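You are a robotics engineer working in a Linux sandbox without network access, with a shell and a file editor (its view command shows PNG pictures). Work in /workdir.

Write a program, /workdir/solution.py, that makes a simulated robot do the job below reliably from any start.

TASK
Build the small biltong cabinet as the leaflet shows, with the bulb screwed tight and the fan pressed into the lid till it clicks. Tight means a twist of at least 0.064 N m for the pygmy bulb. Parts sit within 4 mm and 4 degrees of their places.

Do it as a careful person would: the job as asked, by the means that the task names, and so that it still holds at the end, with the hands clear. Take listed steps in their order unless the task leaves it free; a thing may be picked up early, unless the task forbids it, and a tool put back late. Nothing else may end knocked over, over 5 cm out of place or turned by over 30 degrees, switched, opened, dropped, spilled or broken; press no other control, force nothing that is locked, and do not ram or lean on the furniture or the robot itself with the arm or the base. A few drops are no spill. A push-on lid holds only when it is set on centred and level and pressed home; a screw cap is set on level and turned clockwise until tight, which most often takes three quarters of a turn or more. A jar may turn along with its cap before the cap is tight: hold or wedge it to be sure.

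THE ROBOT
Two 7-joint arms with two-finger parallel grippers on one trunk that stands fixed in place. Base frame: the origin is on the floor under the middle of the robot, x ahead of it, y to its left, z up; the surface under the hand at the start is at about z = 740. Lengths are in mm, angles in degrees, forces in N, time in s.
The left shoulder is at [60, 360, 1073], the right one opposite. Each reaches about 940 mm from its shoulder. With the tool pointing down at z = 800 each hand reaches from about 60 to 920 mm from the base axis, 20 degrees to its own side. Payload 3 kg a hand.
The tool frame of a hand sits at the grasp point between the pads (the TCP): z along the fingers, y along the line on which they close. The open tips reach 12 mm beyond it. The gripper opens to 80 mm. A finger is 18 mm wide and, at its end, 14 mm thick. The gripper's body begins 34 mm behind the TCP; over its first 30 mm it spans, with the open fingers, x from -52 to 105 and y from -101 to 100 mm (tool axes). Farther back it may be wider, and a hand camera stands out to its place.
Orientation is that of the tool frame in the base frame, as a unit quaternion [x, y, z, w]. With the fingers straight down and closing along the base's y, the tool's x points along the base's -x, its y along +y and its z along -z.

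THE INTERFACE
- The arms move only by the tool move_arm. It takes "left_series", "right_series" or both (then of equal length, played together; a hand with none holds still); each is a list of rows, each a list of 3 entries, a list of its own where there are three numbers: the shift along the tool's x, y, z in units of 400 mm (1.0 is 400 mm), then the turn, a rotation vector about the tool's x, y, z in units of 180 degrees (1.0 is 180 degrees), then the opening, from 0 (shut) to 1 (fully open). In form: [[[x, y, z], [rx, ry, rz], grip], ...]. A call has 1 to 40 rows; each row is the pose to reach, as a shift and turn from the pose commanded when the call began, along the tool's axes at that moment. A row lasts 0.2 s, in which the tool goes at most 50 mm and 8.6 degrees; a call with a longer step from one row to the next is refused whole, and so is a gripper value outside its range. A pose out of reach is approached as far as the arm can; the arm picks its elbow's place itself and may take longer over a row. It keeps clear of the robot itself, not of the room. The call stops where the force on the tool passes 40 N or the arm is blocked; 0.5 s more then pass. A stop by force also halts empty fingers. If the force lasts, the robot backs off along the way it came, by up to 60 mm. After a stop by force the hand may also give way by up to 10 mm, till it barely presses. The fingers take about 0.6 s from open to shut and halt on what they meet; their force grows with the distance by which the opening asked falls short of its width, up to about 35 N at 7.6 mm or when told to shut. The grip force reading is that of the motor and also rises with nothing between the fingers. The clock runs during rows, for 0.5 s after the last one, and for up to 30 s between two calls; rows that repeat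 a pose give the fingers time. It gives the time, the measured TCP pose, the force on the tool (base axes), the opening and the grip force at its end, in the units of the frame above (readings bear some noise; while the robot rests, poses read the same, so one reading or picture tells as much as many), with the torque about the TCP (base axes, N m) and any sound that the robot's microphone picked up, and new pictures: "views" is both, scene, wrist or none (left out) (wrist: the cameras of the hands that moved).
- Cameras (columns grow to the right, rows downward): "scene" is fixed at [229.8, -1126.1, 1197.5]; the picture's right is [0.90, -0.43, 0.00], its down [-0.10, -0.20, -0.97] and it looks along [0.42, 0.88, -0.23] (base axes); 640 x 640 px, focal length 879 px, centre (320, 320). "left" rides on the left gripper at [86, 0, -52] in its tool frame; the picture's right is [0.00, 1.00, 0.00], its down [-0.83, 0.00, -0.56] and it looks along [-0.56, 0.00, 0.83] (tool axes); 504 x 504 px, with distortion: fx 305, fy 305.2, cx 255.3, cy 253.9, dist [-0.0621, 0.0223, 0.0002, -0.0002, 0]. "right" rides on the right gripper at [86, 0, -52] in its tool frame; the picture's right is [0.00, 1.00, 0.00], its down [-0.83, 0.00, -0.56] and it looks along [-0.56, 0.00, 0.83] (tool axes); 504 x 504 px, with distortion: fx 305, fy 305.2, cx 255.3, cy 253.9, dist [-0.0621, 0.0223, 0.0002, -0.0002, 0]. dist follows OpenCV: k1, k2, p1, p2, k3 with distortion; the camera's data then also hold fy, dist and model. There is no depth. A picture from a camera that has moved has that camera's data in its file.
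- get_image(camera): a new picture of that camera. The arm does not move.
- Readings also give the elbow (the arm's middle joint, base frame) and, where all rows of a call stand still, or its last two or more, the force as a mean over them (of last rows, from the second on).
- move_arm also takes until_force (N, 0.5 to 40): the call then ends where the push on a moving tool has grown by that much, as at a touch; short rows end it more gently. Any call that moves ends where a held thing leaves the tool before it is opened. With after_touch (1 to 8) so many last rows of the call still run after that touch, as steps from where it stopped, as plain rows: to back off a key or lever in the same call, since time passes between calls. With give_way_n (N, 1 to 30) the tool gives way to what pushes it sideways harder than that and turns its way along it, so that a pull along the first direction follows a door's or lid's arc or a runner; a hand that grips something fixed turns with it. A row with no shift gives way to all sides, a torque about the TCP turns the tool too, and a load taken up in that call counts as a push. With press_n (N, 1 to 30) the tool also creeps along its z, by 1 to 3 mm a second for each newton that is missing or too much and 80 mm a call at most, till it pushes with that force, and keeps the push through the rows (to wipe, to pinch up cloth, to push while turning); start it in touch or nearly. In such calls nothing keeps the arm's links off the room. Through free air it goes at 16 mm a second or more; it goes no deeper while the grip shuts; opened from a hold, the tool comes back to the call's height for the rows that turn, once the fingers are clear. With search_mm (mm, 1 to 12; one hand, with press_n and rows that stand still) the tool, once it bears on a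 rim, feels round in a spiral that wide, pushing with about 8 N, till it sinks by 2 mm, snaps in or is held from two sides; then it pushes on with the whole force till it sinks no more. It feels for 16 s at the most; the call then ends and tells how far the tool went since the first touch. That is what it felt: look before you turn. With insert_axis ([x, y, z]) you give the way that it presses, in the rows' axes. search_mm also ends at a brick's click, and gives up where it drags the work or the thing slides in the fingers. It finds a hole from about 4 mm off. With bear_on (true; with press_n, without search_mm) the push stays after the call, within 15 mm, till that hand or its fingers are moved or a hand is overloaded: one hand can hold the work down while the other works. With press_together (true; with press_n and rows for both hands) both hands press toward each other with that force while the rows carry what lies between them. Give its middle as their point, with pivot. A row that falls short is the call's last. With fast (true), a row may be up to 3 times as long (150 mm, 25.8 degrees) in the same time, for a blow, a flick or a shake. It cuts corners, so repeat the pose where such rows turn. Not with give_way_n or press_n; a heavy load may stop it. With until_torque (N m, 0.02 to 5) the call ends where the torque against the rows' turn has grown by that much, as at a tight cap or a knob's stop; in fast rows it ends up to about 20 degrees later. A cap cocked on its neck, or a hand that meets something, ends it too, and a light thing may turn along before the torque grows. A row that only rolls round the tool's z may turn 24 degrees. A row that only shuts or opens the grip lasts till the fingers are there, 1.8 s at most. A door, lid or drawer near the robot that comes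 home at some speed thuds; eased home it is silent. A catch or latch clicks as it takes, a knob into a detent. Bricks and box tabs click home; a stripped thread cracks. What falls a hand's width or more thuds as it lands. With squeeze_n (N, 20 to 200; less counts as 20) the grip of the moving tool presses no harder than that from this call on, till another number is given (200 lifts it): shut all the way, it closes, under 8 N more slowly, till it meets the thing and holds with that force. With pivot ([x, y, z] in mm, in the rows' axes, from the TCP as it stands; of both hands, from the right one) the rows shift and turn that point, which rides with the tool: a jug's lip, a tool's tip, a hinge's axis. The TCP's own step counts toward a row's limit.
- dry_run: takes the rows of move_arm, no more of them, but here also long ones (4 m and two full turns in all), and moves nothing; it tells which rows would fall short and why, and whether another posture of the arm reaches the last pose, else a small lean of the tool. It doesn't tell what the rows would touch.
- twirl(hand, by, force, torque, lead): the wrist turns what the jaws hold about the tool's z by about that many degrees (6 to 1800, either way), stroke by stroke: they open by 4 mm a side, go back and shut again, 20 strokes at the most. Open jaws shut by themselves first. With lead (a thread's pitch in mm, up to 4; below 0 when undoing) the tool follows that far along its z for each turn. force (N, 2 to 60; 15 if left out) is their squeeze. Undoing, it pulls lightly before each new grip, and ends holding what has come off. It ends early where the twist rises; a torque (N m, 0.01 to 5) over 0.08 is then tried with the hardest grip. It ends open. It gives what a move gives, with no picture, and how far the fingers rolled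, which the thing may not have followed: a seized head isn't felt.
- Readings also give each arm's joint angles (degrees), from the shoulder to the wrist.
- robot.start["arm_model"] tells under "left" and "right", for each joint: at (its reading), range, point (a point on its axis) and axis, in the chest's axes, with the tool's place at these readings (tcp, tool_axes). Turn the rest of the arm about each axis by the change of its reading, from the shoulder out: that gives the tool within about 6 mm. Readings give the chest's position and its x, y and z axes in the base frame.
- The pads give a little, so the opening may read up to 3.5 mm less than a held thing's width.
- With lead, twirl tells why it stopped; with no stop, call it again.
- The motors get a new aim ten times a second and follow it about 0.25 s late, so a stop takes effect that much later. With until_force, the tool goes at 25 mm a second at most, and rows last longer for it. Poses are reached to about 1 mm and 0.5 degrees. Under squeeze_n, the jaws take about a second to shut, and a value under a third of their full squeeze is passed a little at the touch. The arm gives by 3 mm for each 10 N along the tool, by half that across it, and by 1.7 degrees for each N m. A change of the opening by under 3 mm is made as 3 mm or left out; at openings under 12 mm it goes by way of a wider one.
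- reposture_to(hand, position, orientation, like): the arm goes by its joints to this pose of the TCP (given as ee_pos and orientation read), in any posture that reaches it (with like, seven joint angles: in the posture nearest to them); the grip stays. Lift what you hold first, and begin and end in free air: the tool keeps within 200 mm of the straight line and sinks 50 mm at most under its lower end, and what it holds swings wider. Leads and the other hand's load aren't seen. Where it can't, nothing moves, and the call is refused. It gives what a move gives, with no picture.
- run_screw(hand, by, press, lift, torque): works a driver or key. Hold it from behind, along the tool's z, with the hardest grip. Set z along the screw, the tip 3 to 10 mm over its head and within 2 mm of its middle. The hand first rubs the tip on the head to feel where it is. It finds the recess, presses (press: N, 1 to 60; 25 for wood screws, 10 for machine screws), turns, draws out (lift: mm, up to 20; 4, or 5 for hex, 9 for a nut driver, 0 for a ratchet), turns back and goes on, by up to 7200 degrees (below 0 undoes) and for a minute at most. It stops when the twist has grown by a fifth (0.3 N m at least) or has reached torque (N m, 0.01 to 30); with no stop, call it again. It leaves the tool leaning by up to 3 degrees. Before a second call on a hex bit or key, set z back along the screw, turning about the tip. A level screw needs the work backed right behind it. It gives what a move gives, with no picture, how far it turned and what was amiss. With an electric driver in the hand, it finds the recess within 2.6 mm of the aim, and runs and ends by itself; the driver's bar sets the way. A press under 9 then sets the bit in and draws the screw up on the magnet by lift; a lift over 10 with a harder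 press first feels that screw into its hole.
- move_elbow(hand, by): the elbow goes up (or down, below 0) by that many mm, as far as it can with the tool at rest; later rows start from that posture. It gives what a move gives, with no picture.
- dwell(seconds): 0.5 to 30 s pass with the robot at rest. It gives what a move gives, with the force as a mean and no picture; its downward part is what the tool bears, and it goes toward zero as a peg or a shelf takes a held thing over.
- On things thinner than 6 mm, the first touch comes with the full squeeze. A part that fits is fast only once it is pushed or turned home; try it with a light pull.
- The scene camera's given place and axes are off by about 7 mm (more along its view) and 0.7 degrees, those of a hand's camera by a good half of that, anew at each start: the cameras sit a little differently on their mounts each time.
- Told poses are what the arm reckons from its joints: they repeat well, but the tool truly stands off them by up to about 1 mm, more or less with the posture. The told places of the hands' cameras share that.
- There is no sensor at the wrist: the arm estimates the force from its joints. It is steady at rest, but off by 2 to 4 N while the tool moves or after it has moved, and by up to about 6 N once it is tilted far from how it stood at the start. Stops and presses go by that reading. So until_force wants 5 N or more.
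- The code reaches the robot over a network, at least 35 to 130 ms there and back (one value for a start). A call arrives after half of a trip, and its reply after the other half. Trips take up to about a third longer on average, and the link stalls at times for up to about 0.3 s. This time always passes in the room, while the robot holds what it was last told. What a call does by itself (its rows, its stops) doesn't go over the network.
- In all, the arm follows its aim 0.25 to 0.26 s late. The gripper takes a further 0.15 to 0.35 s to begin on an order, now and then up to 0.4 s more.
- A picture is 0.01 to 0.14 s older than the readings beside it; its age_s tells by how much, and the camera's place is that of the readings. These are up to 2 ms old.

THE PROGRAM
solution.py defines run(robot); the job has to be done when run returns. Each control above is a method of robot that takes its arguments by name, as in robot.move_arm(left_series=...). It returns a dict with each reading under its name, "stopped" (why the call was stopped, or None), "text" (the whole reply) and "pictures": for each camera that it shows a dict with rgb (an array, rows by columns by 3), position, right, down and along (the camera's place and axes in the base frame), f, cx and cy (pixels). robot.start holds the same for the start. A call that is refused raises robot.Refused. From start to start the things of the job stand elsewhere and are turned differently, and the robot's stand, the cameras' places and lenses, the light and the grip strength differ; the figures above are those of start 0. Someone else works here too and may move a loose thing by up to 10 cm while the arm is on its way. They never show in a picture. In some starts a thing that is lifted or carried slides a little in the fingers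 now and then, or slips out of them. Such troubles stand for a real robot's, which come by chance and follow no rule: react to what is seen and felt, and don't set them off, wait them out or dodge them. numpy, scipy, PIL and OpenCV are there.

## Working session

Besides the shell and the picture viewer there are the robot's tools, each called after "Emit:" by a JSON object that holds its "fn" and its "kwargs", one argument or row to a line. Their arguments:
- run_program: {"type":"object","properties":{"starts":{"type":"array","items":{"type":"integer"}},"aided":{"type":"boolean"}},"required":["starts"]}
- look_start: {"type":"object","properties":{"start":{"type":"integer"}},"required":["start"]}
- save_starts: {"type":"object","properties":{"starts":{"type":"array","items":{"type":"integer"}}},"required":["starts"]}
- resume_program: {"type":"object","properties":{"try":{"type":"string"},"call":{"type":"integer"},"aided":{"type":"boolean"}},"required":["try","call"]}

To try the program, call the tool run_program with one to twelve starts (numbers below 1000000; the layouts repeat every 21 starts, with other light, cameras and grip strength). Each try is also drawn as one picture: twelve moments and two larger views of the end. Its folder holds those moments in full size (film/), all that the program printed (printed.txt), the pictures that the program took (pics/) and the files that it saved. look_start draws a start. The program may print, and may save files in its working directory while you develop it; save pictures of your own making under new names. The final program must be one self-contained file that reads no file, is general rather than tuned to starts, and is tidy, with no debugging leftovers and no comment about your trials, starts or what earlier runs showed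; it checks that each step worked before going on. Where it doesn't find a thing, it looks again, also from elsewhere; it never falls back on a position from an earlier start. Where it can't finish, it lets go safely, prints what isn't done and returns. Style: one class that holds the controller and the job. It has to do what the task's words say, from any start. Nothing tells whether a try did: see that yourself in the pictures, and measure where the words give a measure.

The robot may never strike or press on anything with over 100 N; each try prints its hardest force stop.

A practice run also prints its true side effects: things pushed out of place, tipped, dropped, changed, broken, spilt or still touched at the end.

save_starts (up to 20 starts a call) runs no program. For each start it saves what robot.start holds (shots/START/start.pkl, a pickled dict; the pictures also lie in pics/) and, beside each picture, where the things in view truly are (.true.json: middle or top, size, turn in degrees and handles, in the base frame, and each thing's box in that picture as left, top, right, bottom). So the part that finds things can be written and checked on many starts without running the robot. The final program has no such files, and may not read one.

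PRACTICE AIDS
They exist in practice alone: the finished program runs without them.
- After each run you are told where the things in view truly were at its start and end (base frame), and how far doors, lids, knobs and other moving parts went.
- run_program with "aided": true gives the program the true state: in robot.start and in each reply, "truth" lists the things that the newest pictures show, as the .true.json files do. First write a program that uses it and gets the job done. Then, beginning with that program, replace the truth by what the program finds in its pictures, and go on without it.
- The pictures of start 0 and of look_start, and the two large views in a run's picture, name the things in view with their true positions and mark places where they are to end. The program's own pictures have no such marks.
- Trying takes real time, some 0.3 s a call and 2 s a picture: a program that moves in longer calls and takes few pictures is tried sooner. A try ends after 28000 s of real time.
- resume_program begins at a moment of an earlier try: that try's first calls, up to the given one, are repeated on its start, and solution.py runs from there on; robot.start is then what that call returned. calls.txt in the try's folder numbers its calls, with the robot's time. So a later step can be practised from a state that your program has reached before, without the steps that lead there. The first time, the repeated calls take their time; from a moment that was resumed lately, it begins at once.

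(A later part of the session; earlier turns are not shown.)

```bash
cd /workdir; cat src/3_vision.py
```

```text
    # ------------------------------------------------------------------ seeing

    def camera_pose(self, picture):
        axes = np.array([picture["right"], picture["down"], picture["along"]]).T
        return self.frame(picture["position"], self.turn_of(axes))

    def look(self, hand):
        """A new picture. Its camera's place also tells the tool's pose, more finely than the readings."""
        picture = self.robot.get_image(camera=hand)["pictures"][hand]
        camera = self.camera_pose(picture)
        self.mounts[hand].append(inv(self.tool[hand]) @ camera)
        mount = np.mean(self.mounts[hand], axis=0)
        self.tool[hand] = camera @ inv(self.frame(mount[:3, 3], self.turn_of(mount)))
        rgb = picture["rgb"].astype(np.float32)
        view = SimpleNamespace(hand=hand, camera=camera, tool=self.tool[hand], rgb=rgb, size=np.array(rgb.shape[1::-1]),
                               focal=np.array([picture["f"], picture.get("fy", picture["f"])]),
                               centre=np.array([picture["cx"], picture["cy"]]),
                               dist=picture.get("dist", np.zeros(5)), gripper=[])
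        logs = np.log(cv2.GaussianBlur(rgb, (0, 0), 1.0) + 4)
        view.chroma = logs[..., :2] - logs[..., 1:]
        if hand not in self.grey:
            self.attune(view)
        view.chroma -= self.grey[hand]
        view.gripper = self.own_boxes(hand)
        return view

    def attune(self, view):
        """Learn a camera's colour cast from the table, and its rough place on its mount from the hand's own pads."""
        spots = np.mgrid[slice(*WORKSPACE[0], 10), slice(*WORKSPACE[1], 10)].reshape(2, -1).T
        pixels = self.project(view, np.c_[spots, np.full(len(spots), TABLE)])
        columns, rows = pixels[self.in_picture(view, pixels)].astype(int).T
        self.grey[view.hand] = np.median(view.chroma[rows, columns], axis=0)
        pads = SimpleNamespace(name="pads", shape=self.pad_borders(view.hand), tint=(0, 0, 0.7), symmetry=0, top=0)
        pose, quality = self.fit(view, pads, view.tool, (18, 18, 18, 0, 0, 0))
        if quality > 0.55:
            self.mount_error[view.hand] = self.frame(view.camera[:3, :3].T @ (view.tool - pose)[:3, 3])

    def own_boxes(self, hand):
        """The parts of the gripper that stand in its camera's way."""
        inner = self.width[hand] / 2 - 0.5
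        boxes = [self.box((-60, -110, -120), (36, 110, -33))]
        for side in (-1, 1):
            boxes.append(self.box((-11, side * inner, -12), (11, side * (inner + 18), 13)))
            boxes.append(self.box((-14, side * (inner + 3), -34), (14, side * (inner + 34), -6)))
        return [self.tool[hand] @ box for box in boxes]

    def project(self, view, points):
        seen = self.apply(inv(view.camera @ self.mount_error[view.hand]), points)
        x, y = (seen[..., k] / np.maximum(seen[..., 2], 1.0) for k in (0, 1))
        k1, k2, p1, p2, k3 = view.dist
        r2 = np.minimum(x * x + y * y, 3)
        gain = 1 + r2 * (k1 + r2 * (k2 + r2 * k3))
        bent = (x * gain + 2 * p1 * x * y + p2 * (r2 + 2 * x * x), y * gain + p1 * (r2 + 2 * y * y) + 2 * p2 * x * y)
        return np.stack(bent, -1) * view.focal + view.centre

    @staticmethod
    def in_picture(view, pixels):
        return ((pixels > 5) & (pixels < view.size - 6)).all(-1)

    def outline(self, view, shape, hidden):
        """The samples that show as edges: their points, their inward normals in the picture, their share."""
        eye = (view.camera @ self.mount_error[view.hand])[:3, 3]
        sight = self.unit(eye - shape[:, 0])
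        facing = (sight * shape[:, 1]).sum(1)
        is_round = ~shape[:, 2].any(1)
        beside_grazing_face = np.abs((sight * shape[:, 2]).sum(1) + 0.025) < 0.025
        shows = np.where(is_round, np.abs(facing) < 0.044, (facing > 0.1) & ~beside_grazing_face)
        points, normal, inward = shape[shows].transpose(1, 0, 2)
        is_round = is_round[shows, None]
        tangent = np.cross(normal, np.where(is_round, sight[shows], inward))
        pixels, along, into = self.project(view, [points, points + tangent, points + np.where(is_round, -normal, inward)])
        across = self.unit(along - pixels)[:, ::-1] * (-1, 1)
        across *= np.where((across * (into - pixels)).sum(1) < 0, -1, 1)[:, None]
        free = self.in_picture(view, pixels)
        for box in hidden:
            start = self.apply(inv(box), eye)
            ray = self.apply(inv(box), points) - start + 1e-9
            entry, leave = np.sort([(-1 - start) / ray, (1 - start) / ray], axis=0)
            free &= entry.max(1) > np.minimum(leave.min(1), 0.97)
        return points[free], across[free], free.sum() / max(len(free), 1)

    def edge_maps(self, view, part):
        """For each direction, how surely a pixel lies on an edge that has the part's tint on that side."""
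        smooth = cv2.GaussianBlur(view.rgb, (0, 0), 0.9)
        level = smooth.mean(2, keepdims=True) + 25
        gx, gy = (cv2.Sobel(smooth, cv2.CV_32F, a, 1 - a, scale=1 / 8) / level for a in (1, 0))
        xx, yy, xy = ((a * b).sum(2) for a, b in ((gx, gx), (gy, gy), (gx, gy)))
        offset = (view.chroma - np.float32(part.tint[:2])) / part.tint[2]
        tinted = np.exp(-(offset * offset).sum(2) ** 2)
        maps = []
        for angle in np.arange(EDGE_DIRECTIONS) * 2 * np.pi / EDGE_DIRECTIONS:
            c, s = np.float32(np.cos(angle)), np.float32(np.sin(angle))
            across = np.abs(c * c * xx + 2 * c * s * xy + s * s * yy)
            edge = np.maximum(np.sqrt(across) - 1.5 * np.sqrt(np.abs(xx + yy - across)), 0) ** 2
            beside = np.roll(tinted, (-round(2.4 * s), -round(2.4 * c)), (0, 1))
            maps.append(edge / (edge + 0.03 ** 2) * beside)
        return np.array(maps)

    @staticmethod
    def widened(maps, slack):
        """Edge maps that forgive a miss of about so many pixels."""
        disc = cv2.getStructuringElement(cv2.MORPH_ELLIPSE, (2 * slack - 1,) * 2)
        return np.array([cv2.GaussianBlur(cv2.dilate(layer, disc), (0, 0), slack * 0.5) for layer in maps])

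    def scores(self, view, maps, points, across, moves):
        """How well an outline lies on the edge maps after each of the given moves."""
        pick = np.linspace(0, len(points) - 1, min(len(points), 120)).astype(int)
        layers = np.rint(np.arctan2(across[pick, 1], across[pick, 0]) * EDGE_DIRECTIONS / (2 * np.pi)).astype(int)
        pixels = self.project(view, points[pick] @ moves[:, :3, :3].transpose(0, 2, 1) + moves[:, None, :3, 3])
        columns, rows = np.rint(pixels.clip(0, view.size - 1)).astype(int).transpose(2, 0, 1)
        return (maps[layers % EDGE_DIRECTIONS, rows, columns] * self.in_picture(view, pixels)).mean(1)

    def find_edges(self, view, points, across, reach):
        """The strongest change of colour within so many pixels across each sample."""
        steps = np.arange(-reach - 1.5, reach + 1.6, 0.5)
        pixels = self.project(view, points)
        beside = np.array([-1, 0, 1.0])[:, None, None, None] * (across[:, ::-1] * (-1, 1))[:, None]
        spots = pixels[:, None] + steps[:, None] * across[:, None] + beside
        colour = np.stack([map_coordinates(view.rgb[..., k], [spots[..., 1], spots[..., 0]], order=1, mode="nearest")
                           for k in range(3)], -1).mean(0)
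        change = norm(colour[:, 4:] + colour[:, 3:-1] - colour[:, 1:-3] - colour[:, :-4], axis=-1) / 2
        best = change[:, 1:-1].argmax(1) + 1
        before, peak, after = (change[np.arange(len(best)), best + k] for k in (-1, 0, 1))
        shift = steps[best + 2] + 0.25 * (before - after) / np.minimum(before - 2 * peak + after, -1e-6)
        weight = (peak >= np.maximum(before, after)) * peak ** 2 / (peak ** 2 + 12 ** 2)
        return pixels + (shift * (weight > 0))[:, None] * across, weight

    def refine(self, sights, pivot, spread, reaches, start):
        """Robust least squares on edges. A sight is (view, shape, boxes that hide it, whether it may move).

        Six unknowns move the shapes about the pivot and six more the camera on its mount;
        spread tells how far each may plausibly go."""
        prior = np.diag(4 / np.maximum(spread, 1e-3) ** 2)
        x = np.array(start, float)

        def posed(values):
            move = pivot @ self.frame(values[:3], values[3:6]) @ inv(pivot)
            mount = self.frame(values[6:9], values[9:])
            return [(SimpleNamespace(**{**vars(view), "camera": view.camera @ mount}), move if moves else np.eye(4))
                    for view, _, _, moves in sights]

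        def misses(values):
            return np.concatenate([((self.project(view, self.apply(move, points)) - edges) * across).sum(1)
                                   for (view, move), (points, across, edges, _) in zip(posed(values), matches)])

        for reach in reaches:
            matches = []
            for (view, move), (_, shape, hidden, _) in zip(posed(x), sights):
                points, across, _ = self.outline(view, self.moved(move, shape), hidden)
                matches.append((self.apply(inv(move), points), across, *self.find_edges(view, points, across, reach)))
            miss, strength = misses(x), np.concatenate([match[3] for match in matches])
            slopes = np.stack([(misses(x + step) - miss) / 0.01 for step in np.eye(12) * 0.01], 1)
            change = np.zeros(12)
            for scale in np.geomspace(reach, max(0.4, reach / 8), 6):
                weight = 4 * strength / (1 + ((miss + slopes @ change) / scale) ** 2) ** 2
                change = -np.linalg.solve(slopes.T @ (slopes * weight[:, None]) + prior,
                                          slopes.T @ (weight * miss) + prior @ x)
            x += change
        return x

    def things(self):
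        """All parts whose poses are known, but for the one in the hand."""
        return self.loose + [(part, self.cabinet @ place) for part, place in self.built]

    def screens(self, view, part, pose):
        """The boxes that may hide some of a part: the gripper, the other parts, a tall part's rack."""
        others = self.things()
        if self.load:
            others.append((self.load.part, self.tool[self.load.hand] @ self.load.held))
        boxes = [at @ other.box for other, at in others if norm(self.centre(other, at) - self.centre(part, pose)) > 15]
        if part.top > 100:
            boxes.append(self.box((0, -1000, 0), (2000, 1000, TABLE + 45)))
        return view.gripper + boxes

    def fit(self, view, part, pose, spread, pivot=None, maps=None):
        """The part's pose near a guess, and how well the picture bears it out (0 to 1).

        spread is how far the guess may be off: shifts along and turns about the pivot's axes."""
        pivot = pose if pivot is None else pivot
        spread, hidden = np.array(spread, float), self.screens(view, part, pose)
        spread[5] *= part.symmetry > 0
        points, across, _ = self.outline(view, self.moved(pose, part.shape), hidden)
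        if len(points) < 12:
            return pose, 0.0
        maps = self.edge_maps(view, part) if maps is None else maps
        tries = self.random.uniform(-1, 1, (1500, 6)) * self.random.uniform(0.3, 1.3, (1500, 1)).clip(0, 1)
        for slack, steps in ((3, (0.2, 0.12)), (1, (0.1, 0.05, 0.03))):
            layers = self.widened(maps, slack)
            for step in steps:
                moves = pivot @ self.frame(tries[:, :3] * spread[:3], tries[:, 3:] * spread[3:]) @ inv(pivot)
                merit = self.scores(view, layers, points, across, moves) - 0.01 * (tries * tries).sum(1)
                best = tries[np.argsort(-merit)[:25]]
                tries = np.r_[best, np.repeat(best, 20, 0) + self.random.normal(0, step, (500, 6))].clip(-1, 1)
        x = self.refine([(view, self.moved(pose, part.shape), hidden, True)], pivot, np.r_[spread, np.zeros(6)],
                        (2, 1.5, 1), np.r_[best[0] * spread, np.zeros(6)])
        pose = pivot @ self.frame(x[:3], x[3:6]) @ inv(pivot) @ pose
        points, across, _ = self.outline(view, self.moved(pose, part.shape), hidden)
        if len(points) < 12:
            return pose, 0.0
        return pose, self.scores(view, layers, points, across, np.eye(4)[None])[0]

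    def fit_resting(self, view, part, pose, shift, turn, maps=None):
        """A fit of a part whose height is known from what it rests on."""
        found, quality = self.fit(view, part, pose, (shift, shift, 2, 0, 0, turn), self.frame(pose[:3, 3]), maps)
        return self.raised(found, pose[2, 3] - found[2, 3]), quality

    def prominence(self, view, part, pose):
        """One if the picture has the part's top and most of its outline in plain sight, else less."""
        share = self.outline(view, self.moved(pose, part.shape), self.screens(view, part, pose))[2]
        return min(1, share / 0.5) * self.in_picture(view, self.project(view, self.apply(pose, (0, 0, part.top))))

    def search(self, view, part, rest, count=1):
        """Where in the workspace the picture shows the part, resting in the given way: (pose, quality)s."""
        maps = self.edge_maps(view, part)
        layers = self.widened(maps, 3)
        size = norm(rest[:2, :3] @ part.box[:3, :3])
        step = 4.0 if size > 50 else 3.0
        shifts = np.mgrid[-48:48:step, -48:48:step, :1].reshape(3, -1).T
        moves = self.frame(shifts, np.zeros_like(shifts))
        yaws = np.arange(0, max(part.symmetry, 1), min(15, 330 / size))
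        hidden = self.screens(view, part, rest)[::-1][:part.top > 100] + view.gripper
        guesses = []
        for tile in np.mgrid[slice(*WORKSPACE[0], 96), slice(*WORKSPACE[1], 96), :1].reshape(3, -1).T + (40, 40, 0):
            seen = self.in_picture(view, self.project(view, tile + shifts + self.apply(rest, (0, 0, part.top))))
            away = min(norm(tile[:2] - SHOULDER[hand][:2]) for hand in getattr(part, "hands", SHOULDER))
            if seen.mean() < 0.2 or norm(tile[:2] - view.camera[:2, 3]) > 440 or away > 930:
                continue
            for yaw in yaws:
                pose = self.frame(tile, (0, 0, yaw)) @ rest
                points, across, share = self.outline(view, self.moved(pose, part.shape), hidden)
                if share < 0.3:
                    continue
                few = slice(None, None, len(points) // 12 + 1)
                likely = moves[np.argsort(-self.scores(view, layers, points[few], across[few], moves) * seen)[:40]]
                merit = self.scores(view, layers, points, across, likely) * min(1, share / 0.6)
                guesses += [(merit[k], likely[k] @ pose) for k in np.argsort(-merit)[:6] if merit[k] > 0.25]
        found = []
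        for _, pose in sorted(guesses, key=lambda guess: -guess[0]):
            if len(found) < 3 * count + 1 and all(norm((pose - other)[:3, 3]) > 8 + size / 5 for other, _ in found):
                pose, quality = self.fit_resting(view, part, pose, 8, 300 / size, maps)
                found.append((pose, quality * self.prominence(view, part, pose)))
        return sorted(found, key=lambda hit: -hit[1])
```

```bash
cd /workdir; cat src/4_motion.py
```

```text
    # ------------------------------------------------------------------ moving

    def read(self, reply):
        for hand in SHOULDER:
            turn = Rotation.from_quat(reply[hand + "_orientation"]).as_rotvec(degrees=True)
            self.tool[hand] = self.frame(reply[hand + "_ee_pos"], turn)
            self.width[hand] = reply[hand + "_gripper_width"]
        self.sounds += str(reply.get("heard", ""))
        return reply

    def call(self, control, **arguments):
        """One call to the robot. A load that has left the fingers ends the step."""
        try:
            reply = self.read(getattr(self.robot, control)(**arguments))
        except self.robot.Refused as refusal:
            raise RuntimeError(f"a move was refused: {refusal}") from refusal
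        load = self.load
        if load and self.width[load.hand] < 0.6 * load.part.jaws[0]:
            self.load = None
            self.loose.append((load.part, load.origin))
            raise RuntimeError(f"the {load.part.name} slipped out of the fingers")
        return reply

    def attitude(self, heading, pitch=0, roll=0):
        """Fingers down with the camera looking along the heading, then leant about the tool's y and x."""
        return (self.frame(turn=(0, 0, heading)) @ FINGERS_DOWN
                @ self.frame(turn=(0, -pitch, 0)) @ self.frame(turn=(roll, 0, 0)))

    @staticmethod
    def bearing(hand, pose):
        x, y, _ = pose[:3, 3] - SHOULDER[hand]
        return np.degrees(np.arctan2(y, x))

    def split(self, hand, pose):
        """A tool pose as position, lean and heading; the heading is counted from the middle of the wrist's range."""
        lean = self.unit(np.cross((0, 0, -1), pose[:3, 2])) * np.degrees(np.arccos(min(1, -pose[2, 2])))
        middle = self.bearing(hand, pose) + ROLL_MIDDLE[hand]
        heading = middle + self.wrapped(self.yaw_of(self.frame(turn=-lean) @ pose @ FINGERS_DOWN) - middle)
        return np.r_[pose[:3, 3], lean[:2], heading]

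    def path(self, hand, goal, step, eased=False):
        """Poses from here to the goal, turning the way round that the wrist allows."""
        start = self.split(hand, self.tool[hand])
        change = self.split(hand, goal) - start
        count = int(max(norm(change[:3]) / step, (norm(change[3:5]) + abs(change[5])) / 8)) + 1
        strides = np.r_[1 / 3, 2 / 3, np.ones(max(count - 2, 0)), 2 / 3, 1 / 3] if eased else np.ones(count)
        states = start + np.outer(np.cumsum(strides) / strides.sum(), change)
        return [self.frame(state[:3], (*state[3:5], 0)) @ self.attitude(state[5]) for state in states]

    def play(self, hand, poses, **options):
        shifts = inv(self.tool[hand]) @ np.array(poses)
        rows = [[(shift[:3, 3] / 400).tolist(), (self.turn_of(shift) / 180).tolist(), self.opening[hand] / 80]
                for shift in shifts]
        return self.call("move_arm", **{hand + "_series": rows}, **options)

    def move(self, hand, goal, step, **options):
        """Go straight to the goal, in as many calls as it takes. Tells whether the arm was stopped."""
        for _ in range(8):
            poses = self.path(hand, goal, step, eased=not options)
            turning = norm(self.split(hand, goal)[3:] - self.split(hand, self.tool[hand])[3:]) > 140
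            batch = poses[:18 if turning else 40]
            stopped = bool(self.play(hand, batch, **options)["stopped"])
            if stopped or len(batch) == len(poses):
                break
        return stopped

    def go(self, hand, goal, step=40):
        """A move through free air, seen through to its end."""
        for _ in range(3):
            miss = inv(self.tool[hand]) @ goal
            if norm(miss[:3, 3]) < 2.5 and norm(self.turn_of(miss)) < 1.2:
                return
            if self.move(hand, goal, step):
                raise RuntimeError("the hand met something on its way")
        if norm(self.tool[hand][:3, 3] - goal[:3, 3]) > 10:
            raise RuntimeError("the hand doesn't get there")

    def set_jaws(self, hand, opening, **options):
        self.opening[hand] = opening
        self.play(hand, [self.tool[hand]] * 3, **options)

    def overreach(self, hand, pose):
        """How far a tool pose lies beyond the arm's reach; below zero within it."""
        wrist = self.apply(pose, (0, 0, -207)) - SHOULDER[hand]
        along = wrist @ pose[:3, 2]
        return np.hypot(along, norm(wrist - along * pose[:3, 2]) - 88) - REACH

    def in_reach(self, hand, pose):
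        """The pose, drawn towards the shoulder as far as the arm needs."""
        inward = self.frame(2 * self.unit((SHOULDER[hand] - pose[:3, 3]) * (1, 1, 0)))
        for _ in range(200):
            if self.overreach(hand, pose) > 0:
                pose = inward @ pose
        return pose

    def strain(self, hand, pose, heading):
        """How awkward a tool pose is for the arm, given the best heading; infinite if it is out of range."""
        state, beyond = self.split(hand, pose), self.overreach(hand, pose)
        roll = state[5] - self.bearing(hand, pose)
        if beyond > 4 or abs(roll - ROLL_MIDDLE[hand]) > 150:
            return np.inf
        return 0.1 * abs(self.wrapped(roll - heading)) + 0.5 * norm(state[3:5]) + max(0, beyond + 14)

    def body_boxes(self):
        """The room that the gripper's body, its camera and the wrist take as they come along the tool's z."""
        return [self.box((-52, -101, -280), (45, 101, -34)), self.box((45, -45, -280), (105, 45, -34)),
                self.box((-65, -65, -280), (65, 65, -100))]

    def finger_box(self, opening):
        return self.box((-10, -opening / 2 - 15, -34), (10, opening / 2 + 15, 12))

    def obstacles(self, things):
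        return np.concatenate([np.zeros((1, 3))] + [self.apply(pose, part.bulk) for part, pose in things])

    def clearance(self, pose, boxes, points):
        """The least distance from boxes that ride with the tool to the points and to the table."""
        near = points[np.abs(points - pose[:3, 3]).max(1) < 300]
        boxes = pose @ np.array(boxes)
        lowest = (boxes[:, 2, 3] - np.abs(boxes[:, 2, :3]).sum(1)).min()
        return min([lowest - TABLE] + [self.outside(box, near).min(initial=np.inf) for box in boxes])

    def clear_height(self, hand, goal):
        """The height at which the hand, with its load, passes over everything between here and the goal."""
        height = max(self.tool[hand][2, 3], goal[2, 3])
        if not self.load or self.load.hand != hand:
            return max(height, TRAVEL_HEIGHT)
        boxes = self.body_boxes() + [self.load.held @ self.load.part.box]
        points = self.obstacles(self.things())
        for pose in self.path(hand, goal, 20):
            while self.clearance(self.raised(pose, height - pose[2, 3]), boxes, points) < 22:
                height += 5
        return height

    def fly(self, hand, goal):
        """Up, across and down to the goal."""
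        height = self.clear_height(hand, goal)
        for pose in (self.tool[hand], goal):
            self.go(hand, self.in_reach(hand, self.raised(pose, height - pose[2, 3])))
        self.go(hand, self.in_reach(hand, goal))

    def park(self, hand):
        if norm(self.tool[hand][:3, 3] - PARKED[hand]) > 20:
            self.fly(hand, self.frame(PARKED[hand]) @ self.attitude(0))

    def travel(self, hand, goal):
        self.park("left" if hand == "right" else "right")
        self.fly(hand, goal)

    def aimed(self, hand, target, distance, attitude):
        """The tool pose from which the camera looks at the target."""
        return self.frame(target - self.apply(attitude @ self.mounts[hand][0], (0, 0, distance))) @ attitude
```

```bash
cd /workdir; cat src/5_job.py
```

```text
    # ------------------------------------------------------------------ finding the parts

    def missing(self, part):
        """How many of a kind are neither built in nor known to lie somewhere."""
        needed = sum(name == part.name for name, _, _ in STEPS) or 1
        return needed - sum(other is part for other, _ in self.loose + self.built)

    def scan(self, views, parts):
        """Note the missing parts that the pictures show where nothing else is known to be, the surest first."""
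        hits = [(quality - part.sure, view, part, pose) for view in views for part in parts if self.missing(part)
                for pose, quality in self.search(view, part, self.frame((0, 0, TABLE + part.rest)), self.missing(part))]
        for margin, view, part, pose in sorted(hits, key=lambda hit: -hit[0]):
            if margin > -0.15 and self.missing(part) and self.is_vacant(part, pose):
                pose, quality = self.fit_resting(view, part, pose, 12, 2)
                if quality * self.prominence(view, part, pose) > part.sure and self.is_vacant(part, pose):
                    self.loose.append((part, pose))

    def is_vacant(self, part, pose):
        bulk = self.apply(pose, part.bulk)
        return all(np.mean(self.outside(at @ other.box, bulk) < 6) < 0.1 for other, at in self.things())

    def survey(self, parts):
        """Sweep over the table, from other sides each time, till none of these parts is missing."""
        for sweep in SWEEPS:
            if any(self.missing(part) for part in parts):
                views = []
                for hand, position, heading, pitch in sweep:
                    self.travel(hand, self.frame(position) @ self.attitude(heading, pitch))
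                    views.append(self.look(hand))
                self.scan(views, parts)

    def landmark(self):
        """What shows best of the cabinet as far as it is built, and its place in it."""
        places = {part.name: place for part, place in self.built}
        if "lid" in places:
            return self.parts["lid"], places["lid"]
        return self.parts["base" if self.missing_in_cabinet("post") else "frame"], np.eye(4)

    def missing_in_cabinet(self, name):
        return sum(step[0] == name for step in STEPS) - sum(part.name == name for part, _ in self.built)

    def see_cabinet(self, view):
        """Measure anew where the cabinet stands. Tells whether the picture shows it about where it was."""
        part, place = self.landmark()
        pose, quality = self.fit_resting(view, part, self.cabinet @ place, 7, 3)
        if quality > 0.8 * part.sure:
            self.cabinet = pose @ inv(place)
        return quality > 0.8 * part.sure

    def find_cabinet(self, hand):
        """Look at the cabinet from above, from several sides if need be, and search for it if it was moved."""
        part, place = self.landmark()
        for turn in (0, 50, -50):
            attitude = self.attitude(self.bearing(hand, self.cabinet) + turn)
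            self.travel(hand, self.aimed(hand, self.apply(self.cabinet @ place, (0, 0, part.top)), 250, attitude))
            view = self.look(hand)
            if self.see_cabinet(view):
                return
            built, self.built = self.built, []
            hits = self.search(view, part, self.frame((0, 0, (self.cabinet @ place)[2, 3])))
            self.built = built
            for pose, quality in hits[:1]:
                if quality > part.sure:
                    self.cabinet = self.nearest_turn(part, pose, self.cabinet @ place) @ inv(place)
                    return
        raise RuntimeError("the cabinet is not to be seen")

    def nearest_turn(self, part, pose, wanted):
        """Of the poses that look the same, the one that is turned most like the wanted one."""
        turn = self.yaw_of(inv(pose) @ wanted)
        return pose @ self.frame(turn=(0, 0, turn - self.wrapped(turn, part.symmetry or 1e-3)))

    def calibrate(self, hand):
        """Find how a camera truly sits on its mount, from views of the base and of the hand's own pads."""
        base, views = self.parts["base"], []
        self.opening[hand] = 80
        self.find_cabinet(hand)
        for distance, heading, pitch, roll in CALIBRATION_VIEWS:
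            attitude = self.attitude(self.bearing(hand, self.cabinet) + heading, pitch, roll)
            pose = self.in_reach(hand, self.aimed(hand, self.apply(self.cabinet, (0, 0, base.top)), distance, attitude))
            if self.clearance(pose, self.body_boxes(), self.obstacles(self.things())) > 30:
                self.go(hand, pose)
                views.append(self.look(hand))
        spread = np.array([10, 10, 2, 0, 0, 3, 8, 8, 8, 1.5, 1.5, 1.5])
        shape = self.moved(self.cabinet, base.shape)
        sights = [(view, shape, self.screens(view, base, self.cabinet), True) for view in views]
        x = self.refine(sights, self.cabinet, spread, (8, 5, 3, 2), np.zeros(12))
        sights += [(view, self.moved(view.tool, self.pad_borders(hand)), [], False) for view in views[:4]]
        x = self.refine(sights, self.cabinet, spread, (6, 4, 3, 2, 1.5), x)
        self.cabinet = self.cabinet @ self.frame(x[:3], x[3:6])
        self.mount_error[hand] = self.mount_error[hand] @ self.frame(x[6:9], x[9:])

    # ------------------------------------------------------------------ picking up and letting go

    def choose_grasp(self, part, pose, things):
        """The easiest way to take a part that keeps clear of the other things; None if there is none."""
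        offset, height, turn = part.grip
        axis, most = part.lean
        others, own = self.obstacles(things), self.apply(pose, part.bulk)
        ways = []
        for hand in part.hands:
            for heading in range(0, 360, turn):
                pivot = self.frame(turn=(0, 0, heading)) @ self.frame((-offset, 0, height))
                for lean in np.linspace(-most, most, 2 * (most // 3) + 1):
                    pitch, roll = lean * axis, lean * (1 - axis)
                    tool, shut = pivot @ self.attitude(0, pitch, roll), pivot @ self.attitude(0, pitch)
                    cost = self.strain(hand, pose @ tool, part.heading) + 8 * part.hands.index(hand) + 2 * abs(roll)
                    ways.append(SimpleNamespace(part=part, hand=hand, cost=cost, tool=tool, held=inv(shut),
                                                pivot=inv(shut) @ pivot))
        best = SimpleNamespace(cost=1e3)
        for way in sorted(ways, key=lambda way: way.cost):
            if way.cost < best.cost:
                tool = pose @ way.tool
                gap = min(self.clearance(tool, self.body_boxes(), own) + 4,
                          self.clearance(tool, self.body_boxes(), others) - 5,
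                          self.clearance(tool, [self.finger_box(part.jaws[1])], others) + 3)
                way.cost += 2 * max(0, 15 - gap) if gap > 4 else np.inf
                best = min(best, way, key=lambda way: way.cost)
        return best if best.cost < 1e3 else None

    def standoff(self, part):
        """How far from its grasp the hand stands to see a part whole."""
        return max(part.top - part.grip[1], 0) + 55 + 0.5 * norm(part.size[:2])

    def next_loose(self, part):
        """The nearest loose part of a kind, taken off the list."""
        if not any(other is part for other, _ in self.loose):
            self.survey([part])
        distances = {k: norm(pose[:3, 3] - SHOULDER[part.hands[0]])
                     for k, (other, pose) in enumerate(self.loose) if other is part}
        if not distances:
            raise RuntimeError(f"no {part.name} is to be seen")
        return self.loose.pop(min(distances, key=distances.get))[1]

    def fetch(self, part):
        """Pick up a part, looking before the hand goes down and again before it shuts."""
        width, opening, squeeze = part.jaws
        for _ in range(6):
            pose = self.next_loose(part)
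            way = self.choose_grasp(part, pose, self.things())
            if not way:
                raise RuntimeError(f"the {part.name} can't be reached")
            hand, back = way.hand, way.tool @ self.frame((0, 0, -self.standoff(part)))
            self.opening[hand] = opening
            self.travel(hand, pose @ back)
            view = self.look(hand)
            pose, quality = self.fit_resting(view, part, pose, 15, 6)
            if quality > 0.8 * part.sure:
                if self.close_in(way, pose):
                    self.set_jaws(hand, 0, squeeze_n=squeeze)
                    if abs(self.width[hand] - width) < 3:
                        self.load, way.origin = way, pose
                        return self.go(hand, self.raised(self.tool[hand], 40), 15)
                    self.set_jaws(hand, opening)
                self.go(hand, self.in_reach(hand, pose @ back), 20)
                view = self.look(hand)
            self.scan([view], [part])
        raise RuntimeError(f"the {part.name} can't be taken")

    def close_in(self, way, pose):
        """Bring the open fingers round a part. Tells whether they got there and it still stands between them."""
        hand, part, grasp = way.hand, way.part, pose @ way.tool
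        self.go(hand, self.in_reach(hand, grasp @ self.frame((0, 0, -self.standoff(part)))))
        self.move(hand, grasp @ self.frame((0, 0, -max(part.top - part.grip[1], 0) - 22)), 5, until_force=8)
        self.move(hand, grasp, 4, until_force=8)
        if norm(self.tool[hand][:3, 3] - grasp[:3, 3]) > 4:
            return False
        return part.rest > 0 or self.fit_resting(self.look(hand), part, pose, 4, 2)[1] > PLAUSIBLE

    def see_load(self, view):
        """Measure how the load lies in the fingers. The further it seems to have slid, the clearer that must be."""
        load, maps, fits = self.load, self.edge_maps(view, self.load.part), []
        for slide, doubt in ((1, 0), (4, 0.07), (9, 0.1)):
            spread = np.array(load.part.play) * (slide ** 0.5, 1, slide, 1, slide, 1)
            pose, quality = self.fit(view, load.part, view.tool @ load.held, spread, view.tool @ load.pivot, maps)
            fits.append((quality - doubt, pose))
        quality, pose = max(fits, key=lambda fit: fit[0])
        if quality < PLAUSIBLE:
            raise RuntimeError(f"the {load.part.name} is askew in the fingers")
        load.held = inv(view.tool) @ pose

    def load_pose(self):
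        return self.tool[self.load.hand] @ self.load.held

    def height_over(self, seat):
        return self.load_pose()[2, 3] - seat[2, 3]

    def sink(self, seat, height, force, step=1.5):
        """Lower the load to a height over its seat. Tells whether it touched something on the way."""
        hand, drop = self.load.hand, self.height_over(seat) - height
        return drop > 0 and self.move(hand, self.raised(self.tool[hand], -drop), step, until_force=force)

    def let_go(self):
        """Open, and rise to where the camera sees the part."""
        hand, part, self.load = self.load.hand, self.load.part, None
        self.set_jaws(hand, part.jaws[1])
        self.go(hand, self.raised(self.tool[hand], 35), 12)
        self.go(hand, self.in_reach(hand, self.raised(self.tool[hand], self.standoff(part) - 35)))

    def put_down(self, place):
        """Stand the load at a place."""
        load = self.load
        place = self.easiest_turn(place)
        self.travel(load.hand, self.raised(place, 40) @ inv(load.held))
        self.see_load(self.look(load.hand))
        for height in (40, 18):
            self.go(load.hand, self.raised(place, height) @ inv(load.held), 15)
        self.sink(place, -10, 7)
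        if self.height_over(place) > 12:
            raise RuntimeError(f"something is in the way of the {load.part.name}")
        self.let_go()
        return place

    # ------------------------------------------------------------------ fitting a part

    def easiest_turn(self, seat):
        """Of the ways round in which the load fits its seat, the one that suits the arm."""
        load = self.load
        seats = [seat @ self.frame(turn=(0, 0, turn)) for turn in range(0, 360, load.part.symmetry or 10)]
        return min(seats, key=lambda seat: self.strain(load.hand, seat @ inv(load.held), load.part.heading))

    def between_supports(self, view, part, seat):
        """A seat, corrected by where the two posts or panels that take the part's ends truly stand."""
        kind, support = ("end panel", "end panel") if part.name == "rod" else ("post", "post top")
        poses = [pose for other, pose in self.things() if other.name == kind]
        poses = sorted(poses, key=lambda pose: norm(pose[:2, 3] - seat[:2, 3]))[:2]
        shifts = []
        for pose in poses:
            found, quality = self.fit(view, self.parts[support], pose, (2, 2, 0, 0, 0, 0))
            shifts.append((found - pose)[:3, 3] * (quality > 0.8 * self.parts[support].sure))
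        span = poses[1][:3, 3] - poses[0][:3, 3]
        turn = np.degrees(np.cross(span, shifts[1] - shifts[0])[2] / (span @ span))
        return self.frame(np.mean(shifts, axis=0)) @ seat @ self.frame(turn=(0, 0, turn))

    def inspect(self, place):
        """Carry the load to where the camera sees both it and the cabinet; measure both, and tell the seat."""
        load = self.load
        outward, up = load.part.overlook
        for _ in range(3):
            aside = self.frame(outward * self.unit(place[:3, 3] * (1, 1, 0)) + (0, 0, up))
            self.travel(load.hand, self.cabinet @ aside @ place @ inv(load.held))
            view = self.look(load.hand)
            self.see_load(view)
            if load.part.name == "lid":
                return self.cabinet @ place
            if self.see_cabinet(view):
                if load.part.name in ("end panel", "clear panel", "rod"):
                    return self.between_supports(view, load.part, self.cabinet @ place)
                return self.cabinet @ place
            self.find_cabinet(load.hand)
        raise RuntimeError("the cabinet is hidden")

    def line_up(self, seat):
        """Bring the load true over its seat. Each correction ends going down, as the insertion will."""
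        hand, part = self.load.hand, self.load.part
        over = self.raised(seat, part.rim + HOVER)
        self.go(hand, self.raised(over, max(0, self.height_over(over))) @ inv(self.load.held))
        self.go(hand, self.raised(over, 3) @ inv(self.load.held), 20)
        ends = np.array([(-1, 0, 0), (1, 0, 0)]) * part.size[0] * (part.symmetry > 0)
        for attempt in range(6):
            pose = self.load_pose()
            turn = self.turn_of(over @ inv(pose))
            if attempt and np.abs(self.apply(over, ends) - self.apply(pose, ends))[:, :2].max() < part.tolerance:
                return
            turn *= np.abs(turn) > (0.35, 0.35, 0.1 if part.symmetry else 5)
            goal = self.frame(over[:3, 3], turn) @ self.frame(-pose[:3, 3]) @ self.tool[hand]
            self.play(hand, [self.raised(goal, height) for height in (6, 10, 7, 4, 2, 0)])

    def engages(self, seat):
        """Lower the load past the rim of its seat. Tells whether it went in."""
        load, part = self.load, self.load.part
        touched = self.sink(seat, part.rim - 6, 7)
        caught = self.height_over(seat) - part.rim
        if touched and caught > 2:  # it hangs lower in the fingers than it seemed to
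            load.held = inv(self.tool[load.hand]) @ self.raised(self.load_pose(), -caught)
        if caught < -2.5 and part.rim > 100:  # a panel that is caught by one corner gives way by turning
            self.see_load(self.look(load.hand))
            ends = self.apply(inv(seat) @ self.load_pose(), [(-part.size[0], 0, 0), (part.size[0], 0, 0)])
            caught = ends[:, 2].max() - part.rim
        return caught < -2.5

    def slides_home(self, seat):
        """Lower an engaged load, with more force where it sticks. Tells whether it came to rest on something."""
        stop = self.load.part.stop
        for force in (8, 12, 18):
            touched = self.sink(seat, stop + 12, force, 4) or self.sink(seat, stop - 9, force)
            if self.height_over(seat) < stop + 3.5:
                break
        return touched

    def set_in(self, place):
        """Set the load into its place, aiming anew and a little aside after each miss. Tells the seat."""
        hand, part = self.load.hand, self.load.part
        place = inv(self.cabinet) @ self.easiest_turn(self.cabinet @ place)
        for aside in ((0, 0), (0, 0), (1, 0), (-1, 0), (0, 1), (0, -1), (2, 0), (-2, 0), (0, 2), (0, -2)):
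            seat = self.inspect(place)
            self.line_up(seat @ self.frame(1.5 * part.tolerance * np.array((*aside, 0))))
            if self.engages(seat) and self.slides_home(seat):
                return seat
            self.go(hand, self.raised(self.tool[hand], part.rim + 15 - self.height_over(seat)), 10)
        raise RuntimeError(f"the {part.name} doesn't go in")

    def screw_tight(self):
        """Turn the bulb in till a twist well over the one asked for no longer moves it."""
        load = self.load
        self.play(load.hand, [self.tool[load.hand]] * 3, press_n=6)
        self.load, tight = None, 0
        for _ in range(6):
            reply = self.call("twirl", hand=load.hand, by=90 if tight else 720, force=15, torque=0.15, lead=2.8)
            tight = tight + 1 if "rose to the torque" in reply["text"] else 0
            if tight == 2:
                break
        self.load = load
        return tight == 2

    def press_till_click(self, seat):
        for force in (14, 22, 30):
            if not self.clicked():
                self.sink(seat, -14, force)

    def clicked(self):
        return "snap" in self.sounds or "click" in self.sounds

    def press_from_above(self, hand, part, pose, force):
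        """Push a part that stands in its place down with the shut fingertips."""
        self.set_jaws(hand, 0)
        above = self.frame(self.apply(pose, (0, 0, part.top + 22))) @ self.attitude(self.split(hand, self.tool[hand])[5])
        self.fly(hand, self.raised(above, 20))
        self.move(hand, self.raised(above, -32), 1.5, until_force=force)
        self.go(hand, self.in_reach(hand, self.raised(above, self.standoff(part) - 30)), 20)
        self.set_jaws(hand, part.jaws[1])

    def examine(self, hand, part, seat):
        """Look at a part that was let go, from more sides if it seems amiss: its pose, and how far off that is."""
        fits = []
        for turn in (0, 60, -60):
            if turn:
                attitude = self.attitude(self.bearing(hand, seat) + turn)
                self.travel(hand, self.aimed(hand, self.apply(seat, (0, 0, part.top)), 250, attitude))
            pose, quality = self.fit(self.look(hand), part, seat, (3, 3, 10, 1, 1, 3))
            offset = norm(self.apply(pose, part.bulk) - self.apply(seat, part.bulk), axis=1).mean()
            if quality > max(PLAUSIBLE, 0.6 * part.sure):
                if offset < 4:
                    return pose, offset
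                fits.append((quality, pose, offset))
        if not fits:
            raise RuntimeError(f"the {part.name} is not where it was put")
        return max(fits, key=lambda fit: fit[0])[1:]

    def install(self, part, place):
        """One of the leaflet's steps, checked by eye."""
        if part.name == "lid":
            self.find_cabinet(part.hands[0])
        self.fetch(part)
        hand, self.sounds = self.load.hand, ""
        seat = self.set_in(place)
        fast = True
        if part.name == "bulb":
            fast = self.screw_tight()
        if part.name == "fan":
            self.press_till_click(seat)
        self.let_go()
        if part.name == "fan":
            if not self.clicked():
                self.press_from_above(hand, part, seat, 30)
            fast = self.clicked()
        pose, offset = self.examine(hand, part, seat)
        if offset > 4 and part.top > 100:
            self.press_from_above(hand, part, pose, 15)
            pose, offset = self.examine(hand, part, seat)
        if offset > 4 or not fast:
            self.loose.append((part, pose))
            raise RuntimeError(f"the {part.name} doesn't sit right")
        self.built.append((part, place))

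    # ------------------------------------------------------------------ the job

    def clear_site(self, margin):
        """Put the fan aside if it lies within so much of the cabinet's site."""
        fan, site = self.parts["fan"], self.frame((*SITE, TABLE)) @ self.parts["base"].box
        if all(self.outside(site, pose[:3, 3]) < margin for part, pose in self.loose if part is fan):
            self.fetch(fan)
            self.loose.append((fan, self.put_down(self.frame((*SIDING, TABLE)))))

    def place_base(self):
        base = self.parts["base"]
        self.fetch(base)
        self.cabinet = self.nearest_turn(base, self.put_down(self.frame((*SITE, TABLE))), np.eye(4))
        self.built.append((base, np.eye(4)))

    def attempt(self, action, *arguments):
        """Carry out a step; after a setback, start it afresh."""
        for remaining in (4, 3, 2, 1, 0):
            try:
                self.free_hands()
                return action(*arguments)
            except RuntimeError as setback:
                print(f"Setback: {setback}.")
                if not remaining:
                    raise

    def free_hands(self):
        """Put a load back where it came from."""
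        if self.load:
            part, origin = self.load.part, self.load.origin
            self.loose.append((part, self.put_down(origin)))

    def build(self):
        try:
            self.survey([part for part in self.parts.values() if part.name in HANDLING])
            self.attempt(self.clear_site, 40)
            self.attempt(self.place_base)
            for hand in SHOULDER:
                self.attempt(self.calibrate, hand)
            for name, position, turn in STEPS:
                if name == "post":
                    self.attempt(self.clear_site, 150)  # the hand needs that much room beside the posts
                self.attempt(self.install, self.parts[name], self.frame(position, (0, 0, turn)))
            for hand in SHOULDER:
                self.park(hand)
            print("The cabinet is built.")
        except RuntimeError as setback:
            left = (["base"] + [name for name, _, _ in STEPS])[len(self.built):]
            print(f"Stopped, as {setback}. Not done: {', '.join(left)}.")


def run(robot):
    CabinetBuilder(robot).build()
```

```bash
cd /workdir; cat dev/harness.py dev/mk.sh dev/ed.py dev/sum.sh dev/show.py dev/mont.py; ls runs; ls runs/* | tail -40
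```

```text
# ---------------- dev harness
import pickle, time, traceback, sys, builtins
np.set_printoptions(precision=1, suppress=True, linewidth=220)
NAMES={'cabinet base':'base','pygmy bulb':'bulb','slotted drip shield':'shield','grooved post':'post','notched end panel':'end panel','clear wide panel':'clear panel','hanging rod':'rod','cabinet lid':'lid','blue fan':'fan'}
def log(*a): builtins.print(*a,file=open('log.txt','a'))
def print(*a):
    log(*a)
    if not str(a[0]).startswith('Setback'): builtins.print(*a)
class Spy:
    def __init__(s, r): s.r=r; s.start=r.start; s.Refused=r.Refused; s.n=0; s.truth=None; s.t=0; s.B=None; s.inhand=None
    def __getattr__(s, k):
        def f(**kw):
            rep=getattr(s.r,k)(**kw); s.n+=1; s.t=rep.get('t',s.t)
            if k=='get_image': s.truth=rep.get('truth')
            else:
                h='left' if 'left_series' in kw or kw.get('hand')=='left' else 'right'
                if rep.get('heard'): log(f'   [{s.n}] t={s.t:.0f} HEARD',rep['heard'])
                if rep['stopped'] and 'as much as was asked' not in rep['stopped'] and 'twist' not in rep['stopped']: log(f'   [{s.n}] t={s.t:.0f} STOP',rep['stopped'][:120],rep[h+'_ee_pos'],rep[h+'_gripper_width'])
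                if k=='twirl': log('   twirl',rep.get('fingers rolled'),rep[h+'_ee_pos'],(rep['stopped'] or '')[-30:])
                s.last=rep
            L=s.B and s.B.load
            if L and rep.get('truth') and k!='get_image':
                T=s.B.frame(rep[L.hand+'_ee_pos'],Rotation.from_quat(rep[L.hand+'_orientation']).as_rotvec(degrees=True))
                tr=[t for t in rep['truth'] if NAMES.get(t['name'])==L.part.name]
                if tr:
                    t=min(tr,key=lambda t:norm(s.B.centre(L.part,T@L.held)-t['centre'])); c=s.B.apply(inv(T),t['centre'])
                    if not hasattr(L,'c'): L.c=c
                    if norm(c-L.c)>3: log(f"   [{s.n}] t={s.t:.0f} DRIFT {L.part.name}",c-L.c,'tilt',t['tilt'],'at',t['centre'],'tcp',T[:3,3],'w',rep[L.hand+'_gripper_width']); L.c=c
            return rep
        return f
class Dev(CabinetBuilder):
    nv=0
    def look(s, hand):
        v=super().look(hand); s.nv+=1; v.id=s.nv; v.truth=s.robot.truth
        cv2.imwrite(f'v{v.id:03d}.png', v.rgb.astype(np.uint8)[:,:,::-1])
        pickle.dump(dict({k:x for k,x in vars(v).items() if k not in('rgb','chroma')},grey=s.grey[hand],mount_error=dict(s.mount_error),width=dict(s.width),loose=[(p.name,P) for p,P in s.loose],built=[(p.name,P) for p,P in s.built],cabinet=s.cabinet,load=s.load and dict(vars(s.load),part=s.load.part.name),call=s.robot.n,mounts=s.mounts,greys=s.grey,opening=s.opening),open(f'v{v.id:03d}.pkl','wb'))
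        return v
    def vs(s, view, part, pose):
        n={'post top':'post'}.get(part.name,part.name)
        tr=[t for t in view.truth or [] if NAMES.get(t['name'])==n]
        if not tr: return ''
        zc={'base':28.5,'lid':16,'shield':38.5}.get(n,part.box[2,3]); c=s.apply(pose,(0,0,zc))
        t=min(tr,key=lambda t:norm(c-t['centre']))
        return f"err {c-t['centre']} tilt {t['tilt']}"+(f" dyaw {s.wrapped(s.yaw_of(pose)-t['yaw'],90):.1f}" if part.symmetry else '')
    def fit(s, view, part, pose, spread, pivot=None, maps=None):
        P,q=super().fit(view,part,pose,spread,pivot,maps)
        who=sys._getframe(1).f_code.co_name
        if who=='attune': log('   pads q%.2f'%q,(P-pose)[:3,3]); return P,q
        if who=='fit_resting': who=sys._getframe(2).f_code.co_name
        pv=pose if pivot is None else pivot; d=inv(pv)@P@inv(pose)@pv
        pickle.dump((view.id,who,part.name,pose,spread,pivot,P,q),open('fits.pkl','ab'))
        if who=='see_load': s.qs.append(round(q,2))
        elif who not in('scan','search'): log(f'   v{view.id} {who} {part.name} q{q:.2f} at {P[:3,3]} d {d[:3,3]} {s.turn_of(d)}',s.vs(view,part,P))
        return P,q
    def see_load(s, view):
        s.qs=[]; L=s.load; h=L.held
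        try: super().see_load(view)
        finally: d=inv(L.pivot)@L.held@inv(h)@L.pivot; log(f'   v{view.id} see_load {L.part.name} q',*s.qs,f'd {d[:3,3]} {s.turn_of(d)}',s.vs(view,L.part,view.tool@L.held))
    def scan(s, views, parts):
        n=len(s.loose); super().scan(views,parts); log(f'   v{s.nv} scan:',*[f'{p.name}({P[0,3]:.0f},{P[1,3]:.0f},{P[2,3]:.0f})' for p,P in s.loose[n:]])
    def choose_grasp(s, part, pose, *a):
        w=super().choose_grasp(part,pose,*a)
        if w: st=s.split(w.hand,pose@w.tool); log(f'   grasp {part.name} {w.hand} {st} cost {w.cost:.0f} over {s.overreach(w.hand,pose@w.tool):.0f}')
        else: log('   no grasp',part.name,pose[:3,3])
        return w
    def sink(s, seat, height, force, step=1.5):
        h=super().sink(seat,height,force,step)
        if step<4 or h: log(f'   sink to {height:.1f} F{force}: {s.height_over(seat):.1f}',h,(inv(seat)@s.load_pose())[:2,3],s.robot.last[s.load.hand+'_ft_force'])
        return h
    def set_jaws(s, hand, opening, **k):
        super().set_jaws(hand,opening,**k); log(f'   [{s.robot.n}] t={s.robot.t:.0f} jaws {opening} -> {s.width[hand]}',s.tool[hand][:3,3])
    def line_up(s, seat):
        n=s.robot.n; super().line_up(seat); d=inv(seat)@s.load_pose(); log(f'   lined up in {s.robot.n-n}',d[:3,3].round(2).tolist(),s.turn_of(d).round(2).tolist())
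    def calibrate(s, hand):
        super().calibrate(hand); m=s.mount_error[hand]; log('   mount',hand,m[:3,3].round(2).tolist(),s.turn_of(m).round(2).tolist(),'cab',s.cabinet[:3,3],round(s.yaw_of(s.cabinet),2))
    def attempt(s, action, *a):
        log(f'== [{s.robot.n}] t={s.robot.t:.0f} real={time.time()-T0:.0f}',action.__name__,a and getattr(a[0],'name',a[0]))
        return super().attempt(action,*a)
def run(robot):
    global T0; T0=time.time()
    try:
        R=Spy(robot); R.B=Dev(R); R.B.build()
    except Exception: print(traceback.format_exc()[-600:])
#!/bin/bash
cd /workdir; cat src/[1-5]_*.py > solution.py
[ "$1" = final ] || cat dev/harness.py >> solution.py
python3 -m py_compile solution.py && wc -l solution.py
import glob
def sub(a,b):
    hits=[f for f in sorted(glob.glob('/workdir/src/*.py')) if a in open(f).read()]
    assert len(hits)==1,(a,hits); s=open(hits[0]).read(); assert s.count(a)==1,(a,s.count(a)); open(hits[0],'w').write(s.replace(a,b))
def method(name,new):
    """replace a whole method by new text ('' deletes it)"""
    import re
    for f in sorted(glob.glob('/workdir/src/*.py')):
        s=open(f).read(); m=re.search(r'(    @staticmethod\n)?    def %s\(.*?(?=\n\n    [@d#]|\n\n\n|\n*\Z)'%name,s,re.S)
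        if m:
            open(f,'w').write(s[:m.start()]+new.strip('\n')+s[m.end():] if new else s[:m.start()]+s[m.end()+2:]); return
    raise KeyError(name)
#!/bin/bash
# usage: sum.sh runnumber
for d in /workdir/runs/$1_start*; do echo "## $(basename $d): $(tail -1 $d/log.txt | cut -c1-110)"; grep -E "Setback|HEARD|STOP|DRIFT|scan:$" $d/log.txt | grep -v "HEARD snap" | cut -c1-170 | sed 's/  */ /g' | uniq | head -${2:-12}; done
from replay import *
# usage: show.py cols size run:view[:k] ...   draws the k-th (default last) logged fit of that view
B=base(); ims=[]
for a in sys.argv[3:]:
    run,i,*k=a.split(':'); v=load(B,run,int(i)); F=[f for f in fits(run) if f[0]==int(i)]; f=F[int(k[0]) if k else -1]
    ims.append(drawq(B,v,B.parts[f[2]],f[6],int(sys.argv[2]),f'{a} {f[1]}'))
grid(ims,int(sys.argv[1]))
import cv2,numpy as np,sys
# usage: mont.py out scale cols files...
out,sc,cols=sys.argv[1],float(sys.argv[2]),int(sys.argv[3])
ims=[]
for f in sys.argv[4:]:
    i=cv2.imread(f)
    if i.shape[0]==640 and any(cv2.imread(g).shape[0]==504 for g in sys.argv[4:]): i=cv2.resize(i,(504,504),interpolation=cv2.INTER_AREA)
    i=cv2.resize(i,None,fx=sc,fy=sc,interpolation=cv2.INTER_CUBIC)
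    cv2.putText(i,f.split('/')[-1],(5,15),0,0.5,(0,255,255),1)
    ims.append(i)
while len(ims)%cols: ims.append(np.zeros_like(ims[0]))
cv2.imwrite(out,np.vstack([np.hstack(ims[i:i+cols]) for i in range(0,len(ims),cols)]))
002_start0
003_start0
004_start0
005_start0
006_start0
007_start0
008_start0
009_start0
010_start0
011_start0
012_start0
013_start0
014_start0
015_start0
016_start0
017_start0
018_start0
019_start0
020_start0
021_start0
022_start1
022_start12
022_start7
022_start9
023_start0
023_start1
023_start12
023_start7
024_start10
024_start11
024_start2
024_start3
024_start4
024_start5
024_start6
024_start8
025_start10
025_start11
025_start2
025_start3
025_start4
025_start5
025_start6
025_start8
v064.pkl
v064.png
v065.pkl
v065.png
v066.pkl
v066.png
v067.pkl
v067.png
v068.pkl
v068.png
v069.pkl
v069.png
v070.pkl
v070.png
v071.pkl
v071.png
v072.pkl
v072.png
v073.pkl
v073.png
v074.pkl
v074.png
v075.pkl
v075.png
v076.pkl
v076.png
v077.pkl
v077.png
v078.pkl
v078.png
v079.pkl
v079.png
v080.pkl
v080.png
v081.pkl
v081.png
v082.pkl
v082.png
v083.pkl
v083.png
```

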